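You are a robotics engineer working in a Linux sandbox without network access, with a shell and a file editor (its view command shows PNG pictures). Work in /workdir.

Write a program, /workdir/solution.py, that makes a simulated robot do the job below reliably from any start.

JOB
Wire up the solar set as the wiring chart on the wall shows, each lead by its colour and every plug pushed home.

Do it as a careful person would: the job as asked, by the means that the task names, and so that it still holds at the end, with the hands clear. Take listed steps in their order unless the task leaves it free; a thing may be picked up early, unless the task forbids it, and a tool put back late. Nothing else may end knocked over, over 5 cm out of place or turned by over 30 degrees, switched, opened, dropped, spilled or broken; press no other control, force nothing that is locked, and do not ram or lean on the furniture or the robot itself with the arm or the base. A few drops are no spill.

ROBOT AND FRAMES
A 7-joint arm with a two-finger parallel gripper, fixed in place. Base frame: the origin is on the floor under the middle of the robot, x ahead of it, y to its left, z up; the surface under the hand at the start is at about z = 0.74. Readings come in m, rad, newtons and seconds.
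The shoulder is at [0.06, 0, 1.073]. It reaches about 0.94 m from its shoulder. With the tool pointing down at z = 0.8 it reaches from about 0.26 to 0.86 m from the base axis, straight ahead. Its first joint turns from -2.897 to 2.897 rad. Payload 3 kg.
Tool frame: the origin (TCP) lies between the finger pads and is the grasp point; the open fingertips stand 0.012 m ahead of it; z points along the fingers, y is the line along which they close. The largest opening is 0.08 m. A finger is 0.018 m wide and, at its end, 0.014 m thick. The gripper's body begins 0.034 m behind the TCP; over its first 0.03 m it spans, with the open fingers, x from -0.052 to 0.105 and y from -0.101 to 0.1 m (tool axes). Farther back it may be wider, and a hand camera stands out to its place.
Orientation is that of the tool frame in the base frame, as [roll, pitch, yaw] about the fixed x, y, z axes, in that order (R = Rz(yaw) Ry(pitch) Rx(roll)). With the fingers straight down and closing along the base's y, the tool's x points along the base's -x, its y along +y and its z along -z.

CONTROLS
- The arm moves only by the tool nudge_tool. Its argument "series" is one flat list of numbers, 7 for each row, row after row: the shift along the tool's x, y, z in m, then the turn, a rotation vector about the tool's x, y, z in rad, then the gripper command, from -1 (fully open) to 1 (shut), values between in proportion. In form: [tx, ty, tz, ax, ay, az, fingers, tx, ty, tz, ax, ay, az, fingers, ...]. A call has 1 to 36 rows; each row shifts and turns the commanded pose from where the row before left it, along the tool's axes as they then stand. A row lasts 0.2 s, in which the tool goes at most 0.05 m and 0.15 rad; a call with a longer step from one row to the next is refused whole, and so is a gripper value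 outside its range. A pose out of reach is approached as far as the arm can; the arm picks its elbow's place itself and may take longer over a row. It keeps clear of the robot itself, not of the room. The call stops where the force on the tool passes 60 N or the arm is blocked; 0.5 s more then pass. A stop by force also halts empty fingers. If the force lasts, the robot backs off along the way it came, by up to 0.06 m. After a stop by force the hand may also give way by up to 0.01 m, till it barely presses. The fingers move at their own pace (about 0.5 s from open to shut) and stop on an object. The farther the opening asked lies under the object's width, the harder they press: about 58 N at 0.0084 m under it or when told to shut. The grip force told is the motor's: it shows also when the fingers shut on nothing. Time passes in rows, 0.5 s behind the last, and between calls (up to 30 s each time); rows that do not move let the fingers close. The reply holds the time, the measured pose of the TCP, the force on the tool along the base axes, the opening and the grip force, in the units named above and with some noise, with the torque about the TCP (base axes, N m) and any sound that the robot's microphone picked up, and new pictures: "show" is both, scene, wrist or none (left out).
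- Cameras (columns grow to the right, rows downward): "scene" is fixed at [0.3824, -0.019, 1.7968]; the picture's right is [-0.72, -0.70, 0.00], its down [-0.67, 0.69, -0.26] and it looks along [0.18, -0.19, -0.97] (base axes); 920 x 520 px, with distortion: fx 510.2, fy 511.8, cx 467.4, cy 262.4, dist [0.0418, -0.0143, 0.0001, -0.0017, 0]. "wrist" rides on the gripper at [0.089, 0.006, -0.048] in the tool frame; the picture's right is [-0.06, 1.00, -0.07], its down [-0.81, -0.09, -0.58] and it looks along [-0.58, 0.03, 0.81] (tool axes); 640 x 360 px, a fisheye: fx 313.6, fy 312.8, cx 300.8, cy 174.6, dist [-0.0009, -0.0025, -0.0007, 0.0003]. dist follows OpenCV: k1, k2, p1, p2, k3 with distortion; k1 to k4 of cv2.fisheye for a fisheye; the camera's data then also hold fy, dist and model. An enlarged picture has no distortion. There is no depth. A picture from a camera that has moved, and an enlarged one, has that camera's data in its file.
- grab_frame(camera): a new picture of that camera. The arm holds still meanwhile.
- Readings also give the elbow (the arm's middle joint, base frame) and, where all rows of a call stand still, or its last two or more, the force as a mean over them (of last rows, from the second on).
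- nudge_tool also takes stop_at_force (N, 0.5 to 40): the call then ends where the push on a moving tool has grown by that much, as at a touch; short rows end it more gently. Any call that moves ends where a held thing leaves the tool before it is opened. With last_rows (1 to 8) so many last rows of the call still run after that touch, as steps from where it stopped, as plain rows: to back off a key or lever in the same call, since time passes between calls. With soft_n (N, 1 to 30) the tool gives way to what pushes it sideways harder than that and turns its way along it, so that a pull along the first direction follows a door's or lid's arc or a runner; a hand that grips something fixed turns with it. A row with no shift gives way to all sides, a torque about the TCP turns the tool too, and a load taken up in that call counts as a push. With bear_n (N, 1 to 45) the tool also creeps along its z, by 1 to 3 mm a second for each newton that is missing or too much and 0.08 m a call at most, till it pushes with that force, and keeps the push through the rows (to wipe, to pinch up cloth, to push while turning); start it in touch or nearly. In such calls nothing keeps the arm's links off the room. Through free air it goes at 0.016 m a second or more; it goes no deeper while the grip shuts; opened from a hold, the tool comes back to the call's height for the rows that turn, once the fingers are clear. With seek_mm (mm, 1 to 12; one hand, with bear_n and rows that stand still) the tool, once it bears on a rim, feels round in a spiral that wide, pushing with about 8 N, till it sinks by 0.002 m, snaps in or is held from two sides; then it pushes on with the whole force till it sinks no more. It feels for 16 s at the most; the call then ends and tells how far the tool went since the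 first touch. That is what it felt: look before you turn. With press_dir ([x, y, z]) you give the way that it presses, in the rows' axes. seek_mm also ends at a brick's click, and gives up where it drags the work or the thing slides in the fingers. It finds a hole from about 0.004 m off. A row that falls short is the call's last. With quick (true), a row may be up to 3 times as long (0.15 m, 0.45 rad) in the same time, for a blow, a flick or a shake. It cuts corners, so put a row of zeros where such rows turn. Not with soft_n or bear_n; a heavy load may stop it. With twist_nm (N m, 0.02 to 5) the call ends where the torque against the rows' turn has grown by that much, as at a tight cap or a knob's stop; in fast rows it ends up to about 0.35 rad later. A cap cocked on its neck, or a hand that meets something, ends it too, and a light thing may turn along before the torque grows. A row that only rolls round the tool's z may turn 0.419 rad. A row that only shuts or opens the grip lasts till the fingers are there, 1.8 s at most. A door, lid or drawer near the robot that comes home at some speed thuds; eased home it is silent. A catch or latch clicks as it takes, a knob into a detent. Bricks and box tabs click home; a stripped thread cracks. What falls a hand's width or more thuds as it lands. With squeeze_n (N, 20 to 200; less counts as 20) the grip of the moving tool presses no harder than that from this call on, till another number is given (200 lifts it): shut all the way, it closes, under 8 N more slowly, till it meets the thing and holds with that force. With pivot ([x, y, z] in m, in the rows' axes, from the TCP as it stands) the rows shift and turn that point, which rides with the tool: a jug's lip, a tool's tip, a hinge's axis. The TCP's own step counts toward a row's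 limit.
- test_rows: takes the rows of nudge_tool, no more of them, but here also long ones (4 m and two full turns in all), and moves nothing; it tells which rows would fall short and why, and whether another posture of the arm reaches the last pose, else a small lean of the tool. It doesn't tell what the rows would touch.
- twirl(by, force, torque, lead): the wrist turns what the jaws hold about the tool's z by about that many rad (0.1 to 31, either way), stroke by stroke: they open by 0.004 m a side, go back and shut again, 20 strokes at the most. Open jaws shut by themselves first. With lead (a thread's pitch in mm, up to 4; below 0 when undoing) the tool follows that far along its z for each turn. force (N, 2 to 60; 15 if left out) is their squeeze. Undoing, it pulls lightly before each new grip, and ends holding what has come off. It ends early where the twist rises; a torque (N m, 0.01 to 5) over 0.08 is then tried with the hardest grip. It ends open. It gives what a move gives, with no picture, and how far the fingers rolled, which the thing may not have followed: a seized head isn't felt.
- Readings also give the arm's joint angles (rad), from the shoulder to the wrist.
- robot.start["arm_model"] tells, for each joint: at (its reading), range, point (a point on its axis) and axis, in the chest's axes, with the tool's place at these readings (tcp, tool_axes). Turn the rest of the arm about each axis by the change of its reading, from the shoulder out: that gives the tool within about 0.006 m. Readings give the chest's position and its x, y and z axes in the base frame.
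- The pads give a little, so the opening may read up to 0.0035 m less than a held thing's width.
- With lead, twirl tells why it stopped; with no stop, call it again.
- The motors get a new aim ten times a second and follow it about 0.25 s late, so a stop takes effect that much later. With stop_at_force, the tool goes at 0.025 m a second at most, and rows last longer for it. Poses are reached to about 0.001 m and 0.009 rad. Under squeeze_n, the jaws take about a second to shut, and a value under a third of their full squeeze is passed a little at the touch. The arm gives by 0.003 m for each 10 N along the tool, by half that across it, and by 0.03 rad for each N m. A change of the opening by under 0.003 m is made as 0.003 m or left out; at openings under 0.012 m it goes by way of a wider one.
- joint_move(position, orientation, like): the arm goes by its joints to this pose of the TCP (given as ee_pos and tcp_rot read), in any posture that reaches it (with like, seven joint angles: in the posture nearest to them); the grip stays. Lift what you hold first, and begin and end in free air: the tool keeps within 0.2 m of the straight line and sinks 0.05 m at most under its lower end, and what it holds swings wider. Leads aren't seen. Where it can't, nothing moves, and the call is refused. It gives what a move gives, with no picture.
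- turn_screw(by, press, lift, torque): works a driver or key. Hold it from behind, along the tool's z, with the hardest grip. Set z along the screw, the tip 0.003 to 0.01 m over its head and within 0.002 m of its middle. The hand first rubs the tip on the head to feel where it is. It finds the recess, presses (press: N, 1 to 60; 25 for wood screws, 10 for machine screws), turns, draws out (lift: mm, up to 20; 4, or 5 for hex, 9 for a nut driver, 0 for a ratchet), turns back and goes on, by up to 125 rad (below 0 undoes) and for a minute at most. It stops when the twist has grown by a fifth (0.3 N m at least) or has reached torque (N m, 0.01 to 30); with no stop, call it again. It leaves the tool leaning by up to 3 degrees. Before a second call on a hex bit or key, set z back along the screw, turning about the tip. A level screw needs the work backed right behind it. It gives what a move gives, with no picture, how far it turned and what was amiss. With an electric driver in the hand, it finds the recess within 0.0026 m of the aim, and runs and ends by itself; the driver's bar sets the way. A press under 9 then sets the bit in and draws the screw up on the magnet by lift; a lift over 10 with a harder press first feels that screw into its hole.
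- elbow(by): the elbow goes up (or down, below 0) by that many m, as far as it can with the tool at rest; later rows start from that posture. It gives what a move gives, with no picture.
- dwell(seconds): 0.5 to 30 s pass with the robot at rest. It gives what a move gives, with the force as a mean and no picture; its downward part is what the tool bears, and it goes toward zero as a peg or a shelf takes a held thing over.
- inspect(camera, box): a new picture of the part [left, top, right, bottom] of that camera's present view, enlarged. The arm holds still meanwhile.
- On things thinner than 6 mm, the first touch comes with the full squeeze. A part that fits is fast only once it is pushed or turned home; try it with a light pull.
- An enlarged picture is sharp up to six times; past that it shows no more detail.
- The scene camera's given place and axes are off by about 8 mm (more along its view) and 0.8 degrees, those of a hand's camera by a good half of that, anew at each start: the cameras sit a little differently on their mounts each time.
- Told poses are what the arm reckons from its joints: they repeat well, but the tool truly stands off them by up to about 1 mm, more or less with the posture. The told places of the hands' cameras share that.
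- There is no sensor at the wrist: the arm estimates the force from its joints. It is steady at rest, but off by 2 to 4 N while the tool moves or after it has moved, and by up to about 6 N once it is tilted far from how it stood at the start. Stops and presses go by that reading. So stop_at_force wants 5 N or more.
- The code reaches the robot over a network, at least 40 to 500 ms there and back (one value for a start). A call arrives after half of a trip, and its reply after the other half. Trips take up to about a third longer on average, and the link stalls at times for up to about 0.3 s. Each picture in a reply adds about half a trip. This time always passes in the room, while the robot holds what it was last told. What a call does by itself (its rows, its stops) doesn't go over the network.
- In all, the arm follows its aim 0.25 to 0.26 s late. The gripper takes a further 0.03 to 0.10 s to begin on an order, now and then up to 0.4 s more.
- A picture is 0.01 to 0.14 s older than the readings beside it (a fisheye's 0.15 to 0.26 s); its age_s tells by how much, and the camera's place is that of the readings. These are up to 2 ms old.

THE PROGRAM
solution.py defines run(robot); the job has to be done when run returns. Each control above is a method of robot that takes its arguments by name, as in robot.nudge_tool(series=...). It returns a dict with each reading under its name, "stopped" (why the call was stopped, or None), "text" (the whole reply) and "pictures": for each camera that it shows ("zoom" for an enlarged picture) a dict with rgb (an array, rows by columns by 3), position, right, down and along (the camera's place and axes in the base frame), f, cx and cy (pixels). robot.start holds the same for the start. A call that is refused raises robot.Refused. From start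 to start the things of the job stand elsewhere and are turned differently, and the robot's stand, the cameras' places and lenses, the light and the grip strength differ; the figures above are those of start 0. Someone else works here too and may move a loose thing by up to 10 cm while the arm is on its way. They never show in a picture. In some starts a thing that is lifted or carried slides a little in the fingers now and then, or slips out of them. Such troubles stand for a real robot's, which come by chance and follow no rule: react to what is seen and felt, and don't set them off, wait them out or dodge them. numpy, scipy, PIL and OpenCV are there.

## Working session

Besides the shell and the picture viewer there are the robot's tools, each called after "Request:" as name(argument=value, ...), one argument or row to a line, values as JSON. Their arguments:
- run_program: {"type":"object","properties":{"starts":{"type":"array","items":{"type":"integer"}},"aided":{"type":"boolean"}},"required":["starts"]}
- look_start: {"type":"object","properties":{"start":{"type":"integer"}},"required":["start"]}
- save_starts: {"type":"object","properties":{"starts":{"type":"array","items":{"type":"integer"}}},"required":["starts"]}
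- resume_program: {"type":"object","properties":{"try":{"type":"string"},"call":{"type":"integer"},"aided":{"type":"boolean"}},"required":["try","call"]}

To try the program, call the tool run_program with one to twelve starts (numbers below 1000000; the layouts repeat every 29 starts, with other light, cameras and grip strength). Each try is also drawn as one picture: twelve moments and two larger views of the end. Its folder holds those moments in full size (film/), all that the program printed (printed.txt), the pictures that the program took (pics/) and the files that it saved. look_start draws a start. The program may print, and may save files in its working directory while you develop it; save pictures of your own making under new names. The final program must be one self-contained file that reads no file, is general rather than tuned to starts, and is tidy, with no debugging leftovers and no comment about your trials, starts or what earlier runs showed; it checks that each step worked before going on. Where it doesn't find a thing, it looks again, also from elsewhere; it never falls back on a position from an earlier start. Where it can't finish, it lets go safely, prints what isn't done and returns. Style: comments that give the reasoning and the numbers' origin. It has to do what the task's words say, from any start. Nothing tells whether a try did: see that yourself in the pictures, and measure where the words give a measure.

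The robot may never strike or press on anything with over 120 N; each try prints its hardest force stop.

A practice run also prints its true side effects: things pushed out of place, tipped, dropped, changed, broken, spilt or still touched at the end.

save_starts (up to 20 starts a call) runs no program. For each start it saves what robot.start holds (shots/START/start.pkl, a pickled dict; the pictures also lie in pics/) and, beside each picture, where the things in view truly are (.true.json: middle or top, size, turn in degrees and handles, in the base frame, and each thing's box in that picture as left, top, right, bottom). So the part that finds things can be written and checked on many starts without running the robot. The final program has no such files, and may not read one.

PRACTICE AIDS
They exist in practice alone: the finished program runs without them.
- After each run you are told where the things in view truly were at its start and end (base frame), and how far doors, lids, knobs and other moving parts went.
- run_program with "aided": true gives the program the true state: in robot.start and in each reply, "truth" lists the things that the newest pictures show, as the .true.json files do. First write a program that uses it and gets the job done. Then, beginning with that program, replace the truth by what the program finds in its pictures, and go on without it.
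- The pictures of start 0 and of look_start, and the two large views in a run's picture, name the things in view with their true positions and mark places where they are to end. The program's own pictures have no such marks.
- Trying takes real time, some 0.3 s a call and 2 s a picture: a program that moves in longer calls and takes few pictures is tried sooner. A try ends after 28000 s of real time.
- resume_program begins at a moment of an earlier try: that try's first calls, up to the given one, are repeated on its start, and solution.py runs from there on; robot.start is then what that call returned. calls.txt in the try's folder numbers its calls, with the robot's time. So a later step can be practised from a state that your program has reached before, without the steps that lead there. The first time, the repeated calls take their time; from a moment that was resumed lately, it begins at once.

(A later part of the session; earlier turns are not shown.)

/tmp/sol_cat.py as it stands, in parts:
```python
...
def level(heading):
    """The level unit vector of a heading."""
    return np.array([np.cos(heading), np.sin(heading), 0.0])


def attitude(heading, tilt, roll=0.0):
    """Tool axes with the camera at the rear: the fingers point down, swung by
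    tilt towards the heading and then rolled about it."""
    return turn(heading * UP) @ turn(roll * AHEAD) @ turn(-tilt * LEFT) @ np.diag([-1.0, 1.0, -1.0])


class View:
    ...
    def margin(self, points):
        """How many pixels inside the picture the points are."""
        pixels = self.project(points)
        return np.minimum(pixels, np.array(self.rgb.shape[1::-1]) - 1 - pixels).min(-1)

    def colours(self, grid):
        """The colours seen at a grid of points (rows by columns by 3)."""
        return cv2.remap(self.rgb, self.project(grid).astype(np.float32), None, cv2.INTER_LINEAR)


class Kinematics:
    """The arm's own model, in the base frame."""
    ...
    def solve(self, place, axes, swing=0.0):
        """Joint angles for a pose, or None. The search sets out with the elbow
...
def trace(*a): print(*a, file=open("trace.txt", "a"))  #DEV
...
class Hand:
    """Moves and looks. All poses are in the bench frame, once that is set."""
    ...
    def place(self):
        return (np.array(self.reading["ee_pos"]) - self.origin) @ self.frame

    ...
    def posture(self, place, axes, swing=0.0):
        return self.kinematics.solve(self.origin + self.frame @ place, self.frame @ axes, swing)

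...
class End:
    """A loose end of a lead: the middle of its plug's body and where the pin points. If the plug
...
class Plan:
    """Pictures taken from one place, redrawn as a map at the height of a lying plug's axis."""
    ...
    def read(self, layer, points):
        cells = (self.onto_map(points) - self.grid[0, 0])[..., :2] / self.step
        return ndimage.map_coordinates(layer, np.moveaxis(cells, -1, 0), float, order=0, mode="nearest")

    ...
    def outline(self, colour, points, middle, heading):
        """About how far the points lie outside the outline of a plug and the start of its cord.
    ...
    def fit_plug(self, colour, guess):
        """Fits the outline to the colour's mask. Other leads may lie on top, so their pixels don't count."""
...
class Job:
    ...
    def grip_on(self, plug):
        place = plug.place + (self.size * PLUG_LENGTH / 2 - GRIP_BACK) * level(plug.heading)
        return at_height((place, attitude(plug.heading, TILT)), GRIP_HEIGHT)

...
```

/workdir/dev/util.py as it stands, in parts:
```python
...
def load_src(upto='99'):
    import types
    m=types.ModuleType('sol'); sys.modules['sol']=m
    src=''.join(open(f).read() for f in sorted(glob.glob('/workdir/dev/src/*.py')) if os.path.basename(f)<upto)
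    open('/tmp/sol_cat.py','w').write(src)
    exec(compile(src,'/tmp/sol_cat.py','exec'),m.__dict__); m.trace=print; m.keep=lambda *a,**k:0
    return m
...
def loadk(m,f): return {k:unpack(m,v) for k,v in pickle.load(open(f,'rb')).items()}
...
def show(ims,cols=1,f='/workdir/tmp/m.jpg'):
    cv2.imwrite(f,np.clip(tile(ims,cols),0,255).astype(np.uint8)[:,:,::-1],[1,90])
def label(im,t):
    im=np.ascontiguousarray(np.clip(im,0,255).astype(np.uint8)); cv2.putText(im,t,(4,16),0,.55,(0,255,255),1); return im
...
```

View /workdir/tmp/m.jpg

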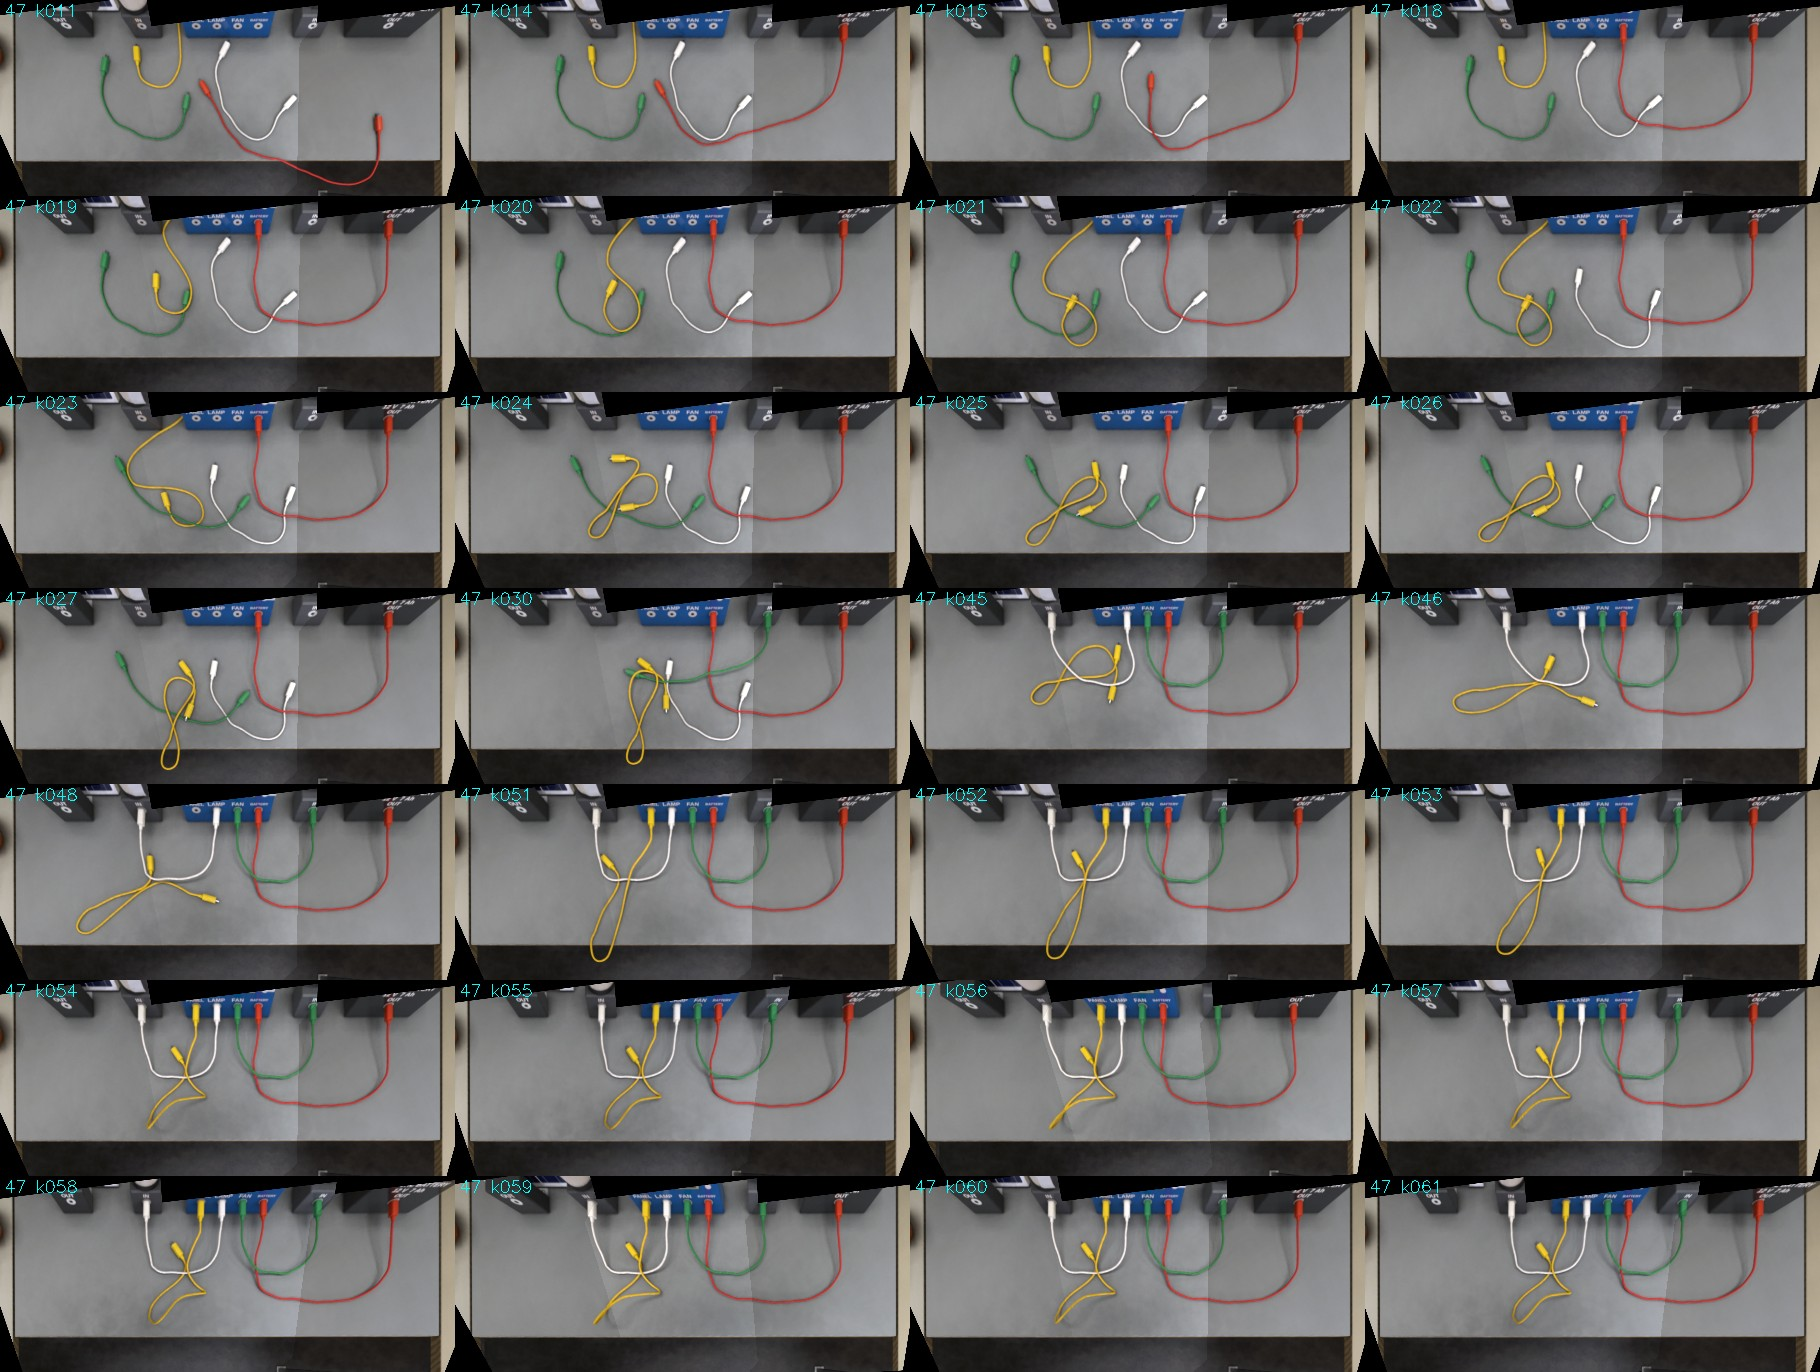

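```bash
cd /workdir/dev; sed -n '/== k45 /,$p' ../runs/019_start47/trace.txt | cut -c1-220
```

```text
== k45 t=1103 .W.WGRGR out [5, 5, 0, 1, 0, 2] y(-169,227) y(-150,56,165,0.08)
tug yellow end [-0.15   0.057] index 1 spot [-0.145  0.057] goal [-0.17  0.02] [191.  11.  10.  99.] avoid []
  tug grip [-0.1476  0.0559  0.0165] 0.0115 49.1
  tug end 0.0115 48.6

== k46 t=1145 .W.WGRGR out [5, 4, -1, 1, 0, 1] y(-84,94,-22,0.10) y(-168,10,-110,0.08)
plug_in yellow [-0.0848  0.0947] -22 -> 0
  close [(array([-0.4,  0. ]), -1, 0.04)]
  grip [-2.8  0.7  0.9] open -1.6 roll 0 [1.215, 0.831, -0.733, 2.201, -0.965, -0.391, 1.438]
  SETBACK stopped in row 5: the force on the tool changed by as much as was asked; the commanded pose now lies on the row's line, as far along as the tool got [-0.1193  0.19    0.0801] [ 4.6143 -3.2723 -3.    ] 0.0109

== k48 t=1190 .W.WGRGR out [6, 5, 0, 1, 0, 2] y(-93,170,3,0.10) y(-170,41,-105,0.08)
plug_in yellow [-0.171   0.0414] -106 -> 2
  close [(array([-0.3, -0.5]), 0, 0.04)]
  grip [-0.1  0.4  0.9] open -1.3 roll 0 [1.466, 0.789, -0.768, 2.251, 0.131, 0.442, 1.777]
    push snap 11 [-1.8  0.5  0.3] -10.0:0/0 -8.3:1/2 -7.2:3/3 -5.8:6/3 -5.7:7/2 -4.7:10/1 -3.5:11/1 -1.8:10/0

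== k51 t=1252 .WYWGRGR out [6, 2, 5, 0, 1, 0, 2] y(-89,165,42,0.08)
tug yellow end [-0.09   0.165] index 1 spot [-0.094  0.161] goal [-0.095  0.13 ] [ 18.  18.  10. -18.] avoid []
  tug grip [-0.0966  0.1616  0.0195] 0.0112 52.3
  tug end 0.0112 52.3

== k52 t=1291 .WYWGRGR out [7, 2, 5, 0, 1, 0, 1] y(-83,132,29,0.09)
tug yellow end [-0.084  0.133] index 1 spot [-0.089  0.131] goal [-0.095  0.11 ] [ 4.  4. 10. -4.] avoid []
  tug grip [-0.0936  0.1309  0.0166] 0.0112 53.4
  tug end 0.0112 53.0

== k53 t=1331 .WYWGRGR out [7, 3, 6, 0, 1, 1, 2] y(-291,199)
tug yellow end [-0.291  0.199] index 13 spot [-0.256  0.149] goal [-0.14  0.12] [147. -33.  10.   5.] avoid []
  tug grip [-0.2606  0.1522  0.0164] 0.0036 6.6
  tug end 0.0036 6.9

== k54 t=1374 .WYWGRGR out [6, 3, 5, 0, 1, 0, 1] y(-82,111,34,0.33)

== k55 t=1378 .WYWGRGR out [6, 4, 6, 0, 0, 0, 2] y(-83,111,33,0.11)

== k56 t=1384 .WYWGRGR out [7, 3, 6, 1, 2, 1, 2] y(-240,189)
tug yellow end [-0.24   0.188] index 1 spot [-0.235  0.187] goal [-0.14  0.26] [149. -31.  10.  67.] avoid []
  tug grip [-0.2399  0.187   0.0173] 0.0031 0.5
  tug end 0.0031 0.0

== k57 t=1430 .WYWGRGR out [7, 3, 5, 1, 1, 0, 1] y(-82,111,34,0.33)

== k58 t=1434 .WYWGRGR out [6, 3, 5, 0, 0, 0, 1] y(-82,111,33,0.12)

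== k59 t=1440 .WYWGRGR out [7, 3, 6, 1, 2, 1, 2] y(-239,191)
tug yellow end [-0.239  0.191] index 1 spot [-0.235  0.188] goal [-0.125  0.25 ] [146. -34.  10.  62.] avoid []
  tug grip [-0.2382  0.1897  0.0171] 0.0022 0.4
  tug end 0.0022 0.0

== k60 t=1486 .WYWGRGR out [6, 3, 5, 0, 1, 1, 2] y(-82,110,35,0.34)

== k61 t=1491 .WYWGRGR out [7, 3, 5, 0, 0, 1, 1] y(-83,110,34,0.10)
tug yellow end [-0.084  0.111] index 1 spot [-0.088  0.107] goal [-0.095  0.09 ] [ 10.  10.  10. -10.] avoid []
  tug grip [-0.0903  0.1053  0.0196] 0.0112 51.6
  tug end 0.0112 51.6

== k62 t=1531 .WYWGRGR out [6, 3, 5, 0, 1, 0, 2] y(-171,226)
tug yellow end [-0.172  0.227] index 1 spot [-0.17   0.222] goal [-0.215  0.15 ] [121. 121.  10. -60.] avoid []
  tug grip [-0.1693  0.2187  0.0174] 0.0036 8.4
  tug end 0.0036 8.3

== k63 t=1574 .WYWGRGR out [7, 4, 6, 0, 1, 1, 2] y(-299,126)
tug yellow end [-0.299  0.127] index 9 spot [-0.258  0.112] goal [-0.17  0.23] [168. -12.  10.  51.] avoid []
  tug grip [-0.2629  0.1138  0.0165] 0.0031 0.0
  tug end 0.0031 0.5

== k64 t=1618 .WYWGRGR out [6, 2, 5, 0, 1, 0, 1] y(-147,177,140,0.09)
tug yellow end [-0.148  0.177] index 1 spot [-0.143  0.177] goal [-0.17  0.13] [141. -39.  10. -71.] avoid []
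  tug grip [-0.1472  0.1811  0.0162] 0.0118 57.0
  tug end 0.0118 56.5

== k65 t=1661 .WYW?RGR out [7, 2, 5, 1, 0, 1] y(-169,130,76,0.10) g(7,-21,-2,0.07)

== k66 t=1666 .WYWGRGR out [6, 3, 6, 0, 1, 0, 1] y(-170,130,76,0.10)
plug_in yellow [-0.1702  0.1304] 77 -> 0
  close [(array([ 0.6, -0.3]), 0, 0.05)]
  grip [-0.5 -1.   1. ] open -1.0 roll 0 [0.496, 0.524, 0.066, 2.272, 0.984, 0.552, -2.452]
    push snap 16 [ 0.9 -0.1 -0. ] -9.7:0/0 -7.7:0/1 -6.7:2/2 -6.2:4/2 -5.0:7/1 -4.1:11/1 -2.4:14/1 -0.9:15/0 0.9:16/0
test_rows: would fall short: row 2 (row 2: joint 5, 6 at its end (1 is at the shoulder); short by 0.072 m and 0.017 rad; another posture of the arm reaches the last pose) [0.977, 0.895, 0.209, 1.477, 2.325, -0.426, -2.14

== k69 t=1736 YWYWGRGR out [0, 6, 3, 6, 1, 1, 0, 1] 
```

```bash
cd /workdir/dev; nproc; cat > t7.py <<'E'
from util import *
from multiprocessing import Pool
from scipy import ndimage
m=load_src()
def one(f):
    try: k=loadk(m,f); P=m.Plan(k['views'],k['size'],(-0.35,-m.BENCH_SIDE),(0.04,m.BENCH_SIDE),0.001)
    except Exception as e: return []
    out=[]
    for c in m.COLOURS:
        thick,count=ndimage.label(ndimage.distance_transform_edt(P.masks[c])*P.step>0.004)
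        hidden=~P.seen|np.any([mk for o,mk in P.masks.items() if o!=c],0)
        for n in range(count):
            p=P.fit_plug(c,P.grid[thick==n+1].mean(0))
            if p.place[0]>-0.005: continue
            d=P.grid[...,:2]-p.place[:2]
            near=(np.linalg.norm(d,axis=2)<0.028)&~hidden&(abs(d@m.level(p.heading+np.pi/2)[:2])<0.011)
            miss=0.5-0.5*np.tanh(P.outline(c,P.grid[near][:,:2],p.place[:2],p.heading)/P.step)-P.masks[c][near]
            new=(miss**2).sum()*P.step**2/(m.PLUG_WIDTH*m.PLUG_LENGTH)
            ins=P.outline(c,P.grid[...,:2].reshape(-1,2),p.place[:2],p.heading).reshape(hidden.shape)<0
            ins&=np.linalg.norm(d,axis=2)<0.018
            vis=P.masks[c][ins].mean()
            x,y=np.meshgrid(p.place[0]+np.arange(.04,-.04,-.0007),p.place[1]+np.arange(.04,-.04,-.0007),indexing='ij'); g=np.dstack([x,y,0*x+.0065])
            v=max(k['views'],key=lambda v:v.margin(p.place)); im=np.ascontiguousarray(np.clip(v.colours(g),0,255).astype(np.uint8))
            cv2.line(im,(57,57),(int(57-35*np.sin(p.heading)),int(57-35*np.cos(p.heading))),(255,0,255),1)
            out.append((f,c,p.place,p.misfit,new,vis,im))
    return out
if __name__=='__main__':
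    fs=sorted(glob.glob('../runs/01[6-9]*/k*_over.pkl')); print(len(fs))
    R=sum(Pool().map(one,fs,4),[]); pickle.dump(R,open('../tmp/cands.pkl','wb'))
    a=np.array([r[3:5] for r in R]); print(np.histogram2d(a[:,0],a[:,1],[[0,.1,.2,.3,.4,.5,.6,.8,1,5]]*2)[0].astype(int))
E
OMP_NUM_THREADS=1 OPENBLAS_NUM_THREADS=1 python3 t7.py
```

```text
2
231
[[419   0   0   0   0   0   0   0   0]
 [ 20 614   0   0   0   0   0   0   0]
 [  2   8  22   0   0   0   0   0   0]
 [  1   5   2   3   0   0   0   0   0]
 [  2   7   4   1   4   3   0   0   0]
 [  0  11   7   0   1   1   2   0   0]
 [  0   3   8   2   3   7  12   9   0]
 [  0   0   0   0   0   2  25  15   0]
 [  0   0   0   0   0   0   3   5   1]]
```

```bash
cd /workdir/dev; cat > t8.py <<'E'
from util import *
R=pickle.load(open('../tmp/cands.pkl','rb'))
R=sorted([r for r in R if (r[3]>0.3 or r[4]>0.22) and r[4]<0.62],key=lambda r:r[4])
ims=[]
for r in R:
    im=r[6].copy(); cv2.putText(im,'%s %.2f %.2f %.1f'%(r[1][0],r[3],r[4],r[5]),(0,10),0,.36,(0,255,255),1); ims.append(im)
show(ims,14)
E
python3 t8.py
```

```text
(no output)
```

View /workdir/tmp/m.jpg

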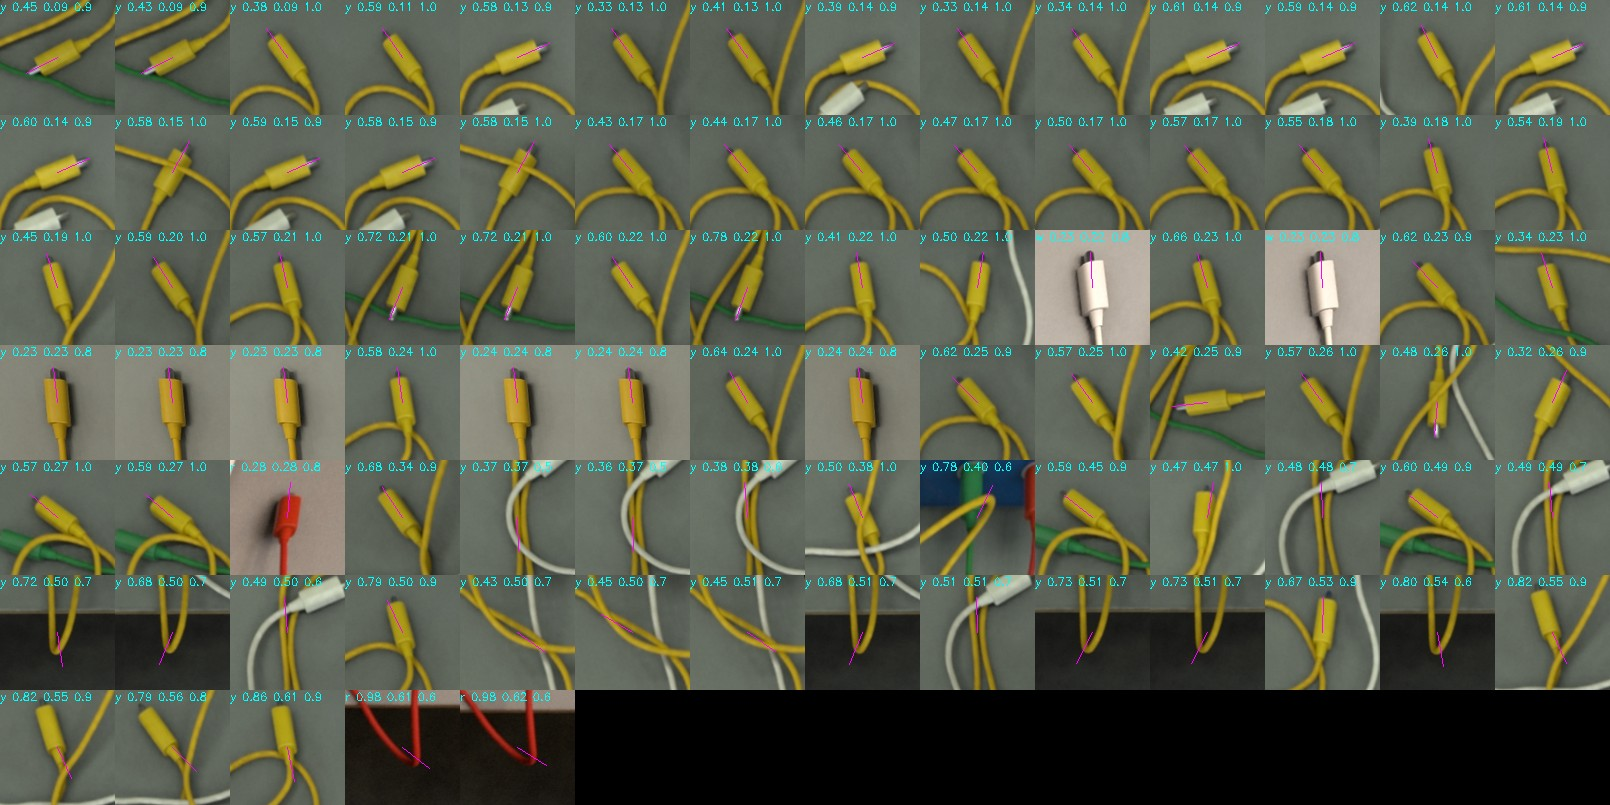

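```bash
cd /workdir/dev; sed -n '/== k35 /,/== k39 /p' ../runs/019_start2/trace.txt | cut -c1-420; sed -n '/== k36 /,/== k39 /p' ../runs/019_start1/trace.txt | cut -c1-420;  sed -n '/== k11 /,/== k13 /p' ../runs/019_start4/trace.txt | cut -c1-420; sed -n '/== k33 /,/== k35 /p' ../runs/019_start3/trace.txt | cut -c1-420; cat > t9.py <<'E'
from util import *
m=load_src()
st=pickle.load(open('../shots/0/start.pkl','rb')); K=m.Kinematics(st); print(K.low,K.high,K.points)
for z in (0.757,0.82):
  for r in np.arange(0.3,0.8,0.05): print(z,round(r,2),[None if (q:=K.solve(np.array([r+K.points[0,0],0,z]),m.attitude(h*m.DEG,m.TILT))) is None else q[3:6].round(2).tolist() for h in (0,35,70)])
for f in sorted(glob.glob('../runs/019*/k011_over.pkl')):
    k=loadk(m,f); print(f[8:20],((K.points[0]-k['origin'])@k['frame']).round(2),end=' ')
E
python3 t9.py
```

```text
== k35 t=670 Y.Y.GRGR out [0, 2, 0, 2, -1, 0] w(-208,-44,34,0.07) w(-86,-231,0,0.10)
plug_in white [-0.2082 -0.0449] 34 -> 1
  close [(array([-0. ,  0.1]), 1, 0.05)]
  grip [0.4 0.2 0.1] open -1.4 roll 0 [0.295, 0.581, 0.201, 2.206, 1.4, 0.271, -2.246]
move: None ['out of reach, approached as far as the arm can: row 1 (row 1: joint 5, 6 at its end (1 is at the shoulder); short by 0.004 m and 0.0 rad)'] [0.855, 1.141, 0.098, 0.955, 2.848, -0.585, -2.782]
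  SETBACK a pose is out of reach [-0.034   0.1743  0.0488] [-2.1941 -2.3315 -2.    ] 0.0106
test_rows: would fall short: row 1, 2 (row 1: joint 5, 6 at its end (1 is at the shoulder); short by 0.048 m and 0.0 rad; another posture of the arm reaches the last pose) [0.853, 1.141, 0.105, 0.955, 2.84, -0.579, -2.779]
test_rows: would fall short: row 1 (row 1: joint 5, 6 at its end (1 is at the shoulder); short by 0.048 m and 0.0 rad; another posture of the arm reaches the last pose) [0.853, 1.141, 0.105, 0.955, 2.84, -0.579, -2.779]
test_rows: would fall short: row 1, 2 (row 1: joint 5, 6 at its end (1 is at the shoulder); short by 0.048 m and 0.0 rad; another posture of the arm reaches the last pose) [0.853, 1.141, 0.105, 0.955, 2.84, -0.579, -2.779]
move: None ['out of reach, approached as far as the arm can: row 1 (row 1: joint 5, 6 at its end (1 is at the shoulder); short by 0.012 m and 0.0 rad)'] [0.85, 1.073, 0.112, 1.021, 2.824, -0.576, -2.763]

== k38 t=733 YwY.GRGR out [1, 9, 2, 1, 2, 0, 0] w(-152,-82,-72,0.06)
press 1
  SETBACK the fingers do not hold the plug's body [-0.0378  0.175   0.0476] [-0.2866  0.627   2.91  ] 0.0

== k39 t=766 YwY.GRGR out [0, 9, 1, 0, 1, -1, 0] w(-152,-82,-73,0.06)
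== k36 t=732 YWYW.R.R out [0, 6, 1, 4, 1, 1] g(-69,257,0,0.16) g(-206,55,-35,0.09)
plug_in green [-0.2067  0.0551] -36 -> 6
  close [(array([0.1, 0.1]), 0, 0.03)]
  grip [-2.7  0.4 -1.5] open -1.4 roll 0 [-1.031, -0.677, 2.491, 2.742, -0.159, -0.564, 0.845]
move: None ['out of reach, approached as far as the arm can: row 10 (row 10: joint 3, 6 at its end (1 is at the shoulder); short by 0.02 m and 0.017 rad)'] [-2.14, -0.761, 2.834, 1.775, -1.944, -0.578, 1.344]
  SETBACK a pose is out of reach [-0.1425 -0.1733  0.0737] [ 1.0131  0.5776 -1.1   ] 0.012
test_rows: would fall short: row 1, 2 (row 1: joint 3, 6 at its end (1 is at the shoulder); short by 0.023 m and 0.017 rad; another posture of the arm reaches the last pose) [-2.183, -0.866, 2.876, 1.778, -1.773, -0.534, 1.147]
test_rows: would fall short: row 1, 2 (row 1: joint 3, 6 at its end (1 is at the shoulder); short by 0.023 m and 0.017 rad; another posture of the arm reaches the last pose) [-2.183, -0.866, 2.876, 1.778, -1.773, -0.534, 1.147]
test_rows: would fall short: row 1, 2 (row 1: joint 3, 6 at its end (1 is at the shoulder); short by 0.023 m and 0.017 rad; another posture of the arm reaches the last pose) [-2.183, -0.866, 2.876, 1.778, -1.773, -0.534, 1.147]
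move: None ['out of reach, approached as far as the arm can: row 3 (row 3: joint 3, 6 at its end (1 is at the shoulder); short by 0.023 m and 0.017 rad)'] [-2.136, -0.707, 2.836, 1.784, -2.012, -0.581, 1.41]

== k38 t=785 YWYW.R.R out [-1, 5, 1, 3, 0, 1] g(-151,92,48,0.07) g(-125,-175,-4,0.13)
plug_in green [-0.1256 -0.175 ] -4 -> 6
  close [(array([-0.5,  0.7]), 1, 0.03)]
  grip [-0.5  0.1 -1.3] open -1.0 roll 0 [0.627, 0.731, 0.456, 2.063, 1.196, -0.026, -1.824]
    push snap 14 [ 0.5  0.5 -0.4] -10.5:0/0 -8.3:0/0 -6.6:1/1 -5.9:4/1 -4.4:6/2 -3.5:9/1 -3.0:12/1 -1.5:14/1 0.5:14/0

== k41 t=850 YWYW.RGR out [-1, 5, 1, 3, 1, 0, 1] g(-151,91,71,0.12)
tug green end [-0.152  0.091] index 9 spot [-0.166  0.049] goal [-0.185  0.02 ] [ 74.  74.  10. -74.] avoid []
  tug grip [-0.1647  0.0451  0.0143] 0.0036 5.0
  tug end 0.0036 5.4

== k42 t=895 YWYW.RGR out [0, 5, 2, 3, 1, 0, 1] g(-135,21,12,0.07)
plug_in green [-0.136   0.0215] 12 -> 4
  close [(array([-0.2,  0.5]), 0, 0.03)]
  grip [ 0.1  0.6 -1.9] open -1.0 roll 0 [1.332, 0.536, 0.033, 2.248, 1.997, 0.209, -2.409]
    push snap 15 [1.3 0.5 0.9] -9.8:0/1 -7.5:0/2 -6.5:1/5 -5.1:5/4 -5.1:5/2 -3.8:9/1 -3.1:11/1 -2.4:15/1 -0.8:15/1 1.3:15/1

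== k45 t=963 YWYWGRGR out [-1, 5, 1, 4, -1, 1, 0, 1] 
== k11 t=49 ........ out [] y(-189,333,5,0.23) y(-162,16,3,0.13) g(-49,294,26,0.13) g(-23,70,7,0.07) r(-129,-97,27,0.09) r(-140,-399,35,0.13) w(-239,-32,-7,0.09) w(-175,-192,-9,0.13)
plug_in yellow [-0.1899  0.3337] 6 -> 0
  close [(array([-0. , -0.6]), -1, 0.12)]
move: None ['out of reach, approached as far as the arm can: row 3 (row 3: joint 3, 6 at its end (1 is at the shoulder); short by 0.003 m and 0.017 rad)'] [-2.457, -0.562, 2.855, 2.71, -0.04, -0.571, 0.319]
  SETBACK the hand came down on something [-0.2043  0.3331  0.0209] [ 1.5657  1.4383 -0.5   ] 0.0235

== k13 t=82 ........ out [] y(-189,333,6,0.24) y(-162,16,3,0.12) g(-49,295,26,0.14) g(-23,70,7,0.07) r(-129,-97,27,0.09) r(-140,-399,35,0.14) w(-239,-32,-6,0.08) w(-175,-192,-9,0.13)
== k33 t=592 YWYW.R.R out [-1, 3, 0, 5, -1, -1] g(-71,265,-11,0.17) g(-208,76,-44,0.13)
plug_in green [-0.2082  0.0762] -45 -> 6
  close [(array([0.3, 0.2]), 0, 0.04)]
test_rows: would fall short: row 7, 8 (row 7: joint 6, 7 at its end (1 is at the shoulder); short by 0.027 m and 0.0 rad; another posture of the arm reaches the last pose) [0.695, 0.157, 0.134, 1.902, -0.026, 1.22, 0.009]
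swing 0
test_rows: would fall short: row 7, 8 (row 7: joint 6, 7 at its end (1 is at the shoulder); short by 0.027 m and 0.0 rad; another posture of the arm reaches the last pose) [1.009, -0.323, -0.126, 2.372, -0.557, 0.829, 1.164]
swing 1
test_rows: would fall short: row 7, 8 (row 7: joint 3, 6 at its end (1 is at the shoulder); short by 0.037 m and 0.0 rad; another posture of the arm reaches the last pose) [0.024, -0.468, 0.784, 2.402, -0.012, 0.716, 0.773]
swing -1
joint_move refused
test_rows: would fall short: row 7, 8 (row 7: joint 3, 6 at its end (1 is at the shoulder); short by 0.037 m and 0.0 rad; another posture of the arm reaches the last pose) [0.03, -0.471, 0.78, 2.402, -0.012, 0.719, 0.773]
  SETBACK the arm cannot follow the way [-0.2003  0.0608  0.3808] [-1.5257 -0.8498 -0.3   ] 0.0245

== k35 t=609 YWYW.R.R out [-1, 4, 0, 4, -1, -1] g(-70,265,-11,0.17) g(-208,76,-44,0.12)
[-2.8623 -1.7279 -2.8623  0.1047 -2.8623 -0.576  -3.6477] [2.8623 1.7279 2.8623 3.0369 2.8623 3.1241 2.0769] [[ 0.06   -0.      1.0729]
 [ 0.06   -0.      1.0729]
 [-0.0417  0.0079  1.372 ]
 [ 0.0341 -0.0117  1.3983]
 [ 0.3851 -0.0867  1.2389]
 [ 0.3851 -0.0867  1.2389]
 [ 0.4714 -0.1038  1.1319]]
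0.757 0.3 [None, None, None]
0.757 0.35 [None, None, [2.81, 0.58, -0.08]]
0.757 0.4 [None, None, [2.67, 0.6, 0.01]]
0.757 0.45 [None, [2.66, 0.1, -0.39], [2.53, 0.59, 0.1]]
0.757 0.5 [None, [2.51, 0.18, -0.29], [2.38, 0.55, 0.19]]
0.757 0.55 [[2.4, 0.0, -0.4], [2.36, 0.22, -0.2], [2.22, 0.5, 0.27]]
0.757 0.6 [[2.23, 0.0, -0.29], [2.19, 0.25, -0.09], [2.04, 0.45, 0.36]]
0.757 0.65 [[2.06, 0.0, -0.18], [2.01, 0.25, 0.01], [1.85, 0.4, 0.45]]
0.757 0.7 [[1.86, 0.0, -0.07], [1.8, 0.25, 0.12], [1.62, 0.36, 0.55]]
0.757 0.75 [[1.64, -0.0, 0.05], [1.57, 0.23, 0.24], [1.35, 0.32, 0.68]]
0.82 0.3 [None, None, [2.92, 1.41, 0.5]]
0.82 0.35 [None, None, [2.8, 1.25, 0.4]]
0.82 0.4 [None, [2.88, 0.22, -0.32], [2.68, 1.05, 0.34]]
0.82 0.45 [[2.78, 0.0, -0.46], [2.73, 0.32, -0.25], [2.55, 0.87, 0.33]]
0.82 0.5 [[2.63, 0.0, -0.37], [2.58, 0.37, -0.16], [2.41, 0.72, 0.36]]
0.82 0.55 [[2.47, 0.0, -0.28], [2.41, 0.39, -0.08], [2.26, 0.61, 0.4]]
0.82 0.6 [[2.31, 0.0, -0.19], [2.25, 0.38, 0.01], [2.09, 0.52, 0.47]]
0.82 0.65 [[2.13, 0.0, -0.09], [2.06, 0.35, 0.1], [1.9, 0.45, 0.54]]
0.82 0.7 [[1.93, -0.0, 0.01], [1.87, 0.31, 0.2], [1.68, 0.39, 0.63]]
0.82 0.75 [[1.71, -0.0, 0.12], [1.64, 0.27, 0.31], [1.41, 0.34, 0.74]]
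019_start1/k [-0.63  0.17  0.33] 019_start2/k [-0.74  0.08  0.33] 019_start3/k [-0.71  0.08  0.33] 019_start4/k [-0.64  0.23  0.33] 019_start40/ [-0.73  0.13  0.33] 019_start44/ [-0.69  0.18  0.33] 019_start45/ [-0.73  0.15  0.32] 019_start47/ [-0.67  0.18  0.33] 019_start5/k [-0.71  0.12  0.33] 019_start52/ [-0.69  0.09  0.33] 019_start57/ [-0.68  0.1   0.33] 019_start6/k [-0.69  0.18  0.34] 
```

```bash
cd /workdir/dev; cat > t10.py <<'E'
from util import *
import re,types
m=load_src()
rows=[]
for d in sorted(glob.glob('../runs/%s*'%sys.argv[1])):
    s=int(d.split('start')[1]); k=loadk(m,sorted(glob.glob(d+'/k*_over.pkl'))[0])
    st=pickle.load(open(f'../shots/{s%29}/start.pkl','rb')); h=m.Hand(types.SimpleNamespace(start=st)); h.origin,h.frame=k['origin'],k['frame']
    j=object.__new__(m.Job); j.size=k['size']
    for b in open(d+'/trace.txt').read().split('\n== ')[1:]:
        g=re.search(r'plug_in (\w+) \[(.*?)\] (\S+) -> (\d)',b)
        if not g: continue
        e=m.End(np.r_[[float(x) for x in g[2].split()],0.006],float(g[3])*m.DEG)
        q=h.posture(*j.grip_on(e)); gq=re.search(r'roll \S+ (\[.*\])',b)
        rows.append((-1 if q is None else q[5],s,b.split()[0],g[1][0]+g[4],e.place[:2].round(2),g[3],'OOR'*('out of reach' in b)+'~'*b.count('swing'),gq and np.round(eval(gq[1]),1)))
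for r in sorted(rows,key=lambda r:r[0])[:36]: print('%.2f'%r[0],*r[1:])
print([r[:4] for r in sorted(rows,key=lambda r:r[0])[36:] if r[6]])
E
python3 t10.py 019
```

```text
-1.00 1 k36 g6 [-0.21  0.06] -36 OOR [-1.  -0.7  2.5  2.7 -0.2 -0.6  0.8]
-1.00 4 k11 y0 [-0.19  0.33] 6 OOR None
-1.00 4 k21 y0 [-0.15  0.33] 5  [-0.7  0.8  0.9  2.4 -2.2  0.5  1.8]
-0.46 57 k25 g6 [-0.19 -0.01] -33  [-0.5  0.8  0.9  2.4 -2.2  0.7  1.9]
-0.46 44 k34 g6 [-0.21  0.06] -34  [ 0.2  0.8  1.   2.4 -2.1  0.7  2. ]
-0.44 4 k38 w1 [-0.24 -0.03] -6  [ 0.1  0.5 -0.4  2.4  2.1  0.4 -2.4]
-0.43 4 k47 w3 [-0.14 -0.01] -24  [-0.4  0.6  0.1  2.5  0.1 -0.4 -0.1]
-0.40 4 k25 y2 [-0.16  0.01] -4  [-0.1  0.5 -0.1  2.2  2.2  0.2 -2.4]
-0.38 44 k12 y0 [-0.15  0.35] 21  [ 1.9  0.6 -0.1  2.4 -0.2 -0.4  0.2]
-0.38 47 k27 g6 [-0.16 -0.03] -39  [-0.3  0.7  0.6  2.2 -2.1  0.4  2. ]
-0.38 47 k41 w1 [-0.1   0.17] 11  [ 0.3  0.7  0.6  2.4  0.5 -0.4 -0.9]
-0.37 6 k12 y0 [-0.16  0.34] 0  [ 0.4  0.7  0.6  2.2 -2.   0.4  2. ]
-0.35 52 k17 y0 [-0.16  0.33] 18  [ 1.8  0.8 -0.7  2.2 -0.9 -0.4  1.3]
-0.34 57 k16 y2 [-0.09  0.02] -6  [ 0.6  0.7  0.   2.3  0.  -0.3 -0. ]
-0.33 1 k42 g4 [-0.14  0.02] 12  [ 1.3  0.5  0.   2.2  2.   0.2 -2.4]
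-0.33 52 k28 g6 [-0.1   0.13] 4  [ 0.9  0.7 -0.1  2.3 -0.2 -0.3  0.2]
-0.33 1 k25 y0 [-0.14  0.33] -11  [ 1.   0.8  0.9  2.3 -2.   0.7  2.1]
-0.32 3 k40 g4 [-0.14  0.01] 7  [ 0.1  0.8  0.8  2.3  0.9 -0.4 -1.4]
-0.32 40 k24 y0 [-0.19  0.38] 21  [ 1.5  0.7 -0.4  2.2 -0.8 -0.4  0.9]
-0.31 47 k46 y0 [-0.08  0.09] -22  [ 1.2  0.8 -0.7  2.2 -1.  -0.4  1.4]
-0.30 5 k38 g4 [-0.13  0.01] 3  [-0.6  0.8  0.6  2.2  0.7 -0.3 -1.1]
-0.29 47 k37 w3 [-0.21 -0.06] -62  [-0.8  0.9  1.   2.4 -2.   0.9  2.1]
-0.29 52 k40 w3 [-0.13 -0.01] -33  [ 0.2  0.6  0.4  2.2 -1.9  0.4  2.1]
-0.27 1 k15 r5 [-0.06 -0.01] -3  [ 0.9  0.7  0.5  2.2  0.6 -0.3 -1. ]
-0.27 3 k22 r5 [-0.09  0.01] -7  [ 0.7  0.7 -0.   2.2 -0.  -0.3  0.1]
-0.25 47 k15 r5 [-0.1  -0.03] -2  [-0.1  0.8  0.5  2.2  0.7 -0.3 -1.2]
-0.25 5 k31 w3 [-0.1  -0.01] -22  [ 0.2  0.7 -0.3  2.2 -0.3 -0.3  0.6]
-0.24 3 k36 g6 [-0.18  0.05] -38  [ 1.6  0.8 -0.8  2.4 -0.8 -0.2  1.7]
-0.23 6 k32 g6 [-0.1   0.02] -35  [ 1.   0.8 -0.5  2.2 -0.8 -0.2  1.3]
-0.22 45 k22 y0 [-0.17  0.41] 43  [ 0.9  0.7  0.4  2.2  0.4 -0.2 -0.9]
-0.22 6 k43 w3 [-0.13  0.01] 11  [-0.2  0.9  0.8  2.1  1.3 -0.3 -2.1]
-0.22 44 k31 w3 [-0.1   0.01] 2  [ 0.8  0.8  0.5  2.2  0.7 -0.2 -1.2]
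-0.21 4 k35 g4 [-0.1  -0.01] 3  [-0.8  0.8  0.6  2.   1.6 -0.2 -2.2]
-0.20 5 k22 y0 [-0.15  0.35] 0  [ 0.7  0.7 -0.3  2.  -1.5 -0.   2. ]
-0.20 2 k45 w3 [-0.12 -0.  ] -25  [ 1.   0.8 -0.5  2.1 -1.  -0.2  1.4]
-0.19 40 k17 r5 [-0.1  -0.02] -9  [ 0.4  0.8  0.   2.1 -0.2 -0.2  0. ]
[(np.float64(-0.18126320098941903), 3, 'k33', 'g6'), (np.float64(-0.05947283921363581), 2, 'k35', 'w1')]
```

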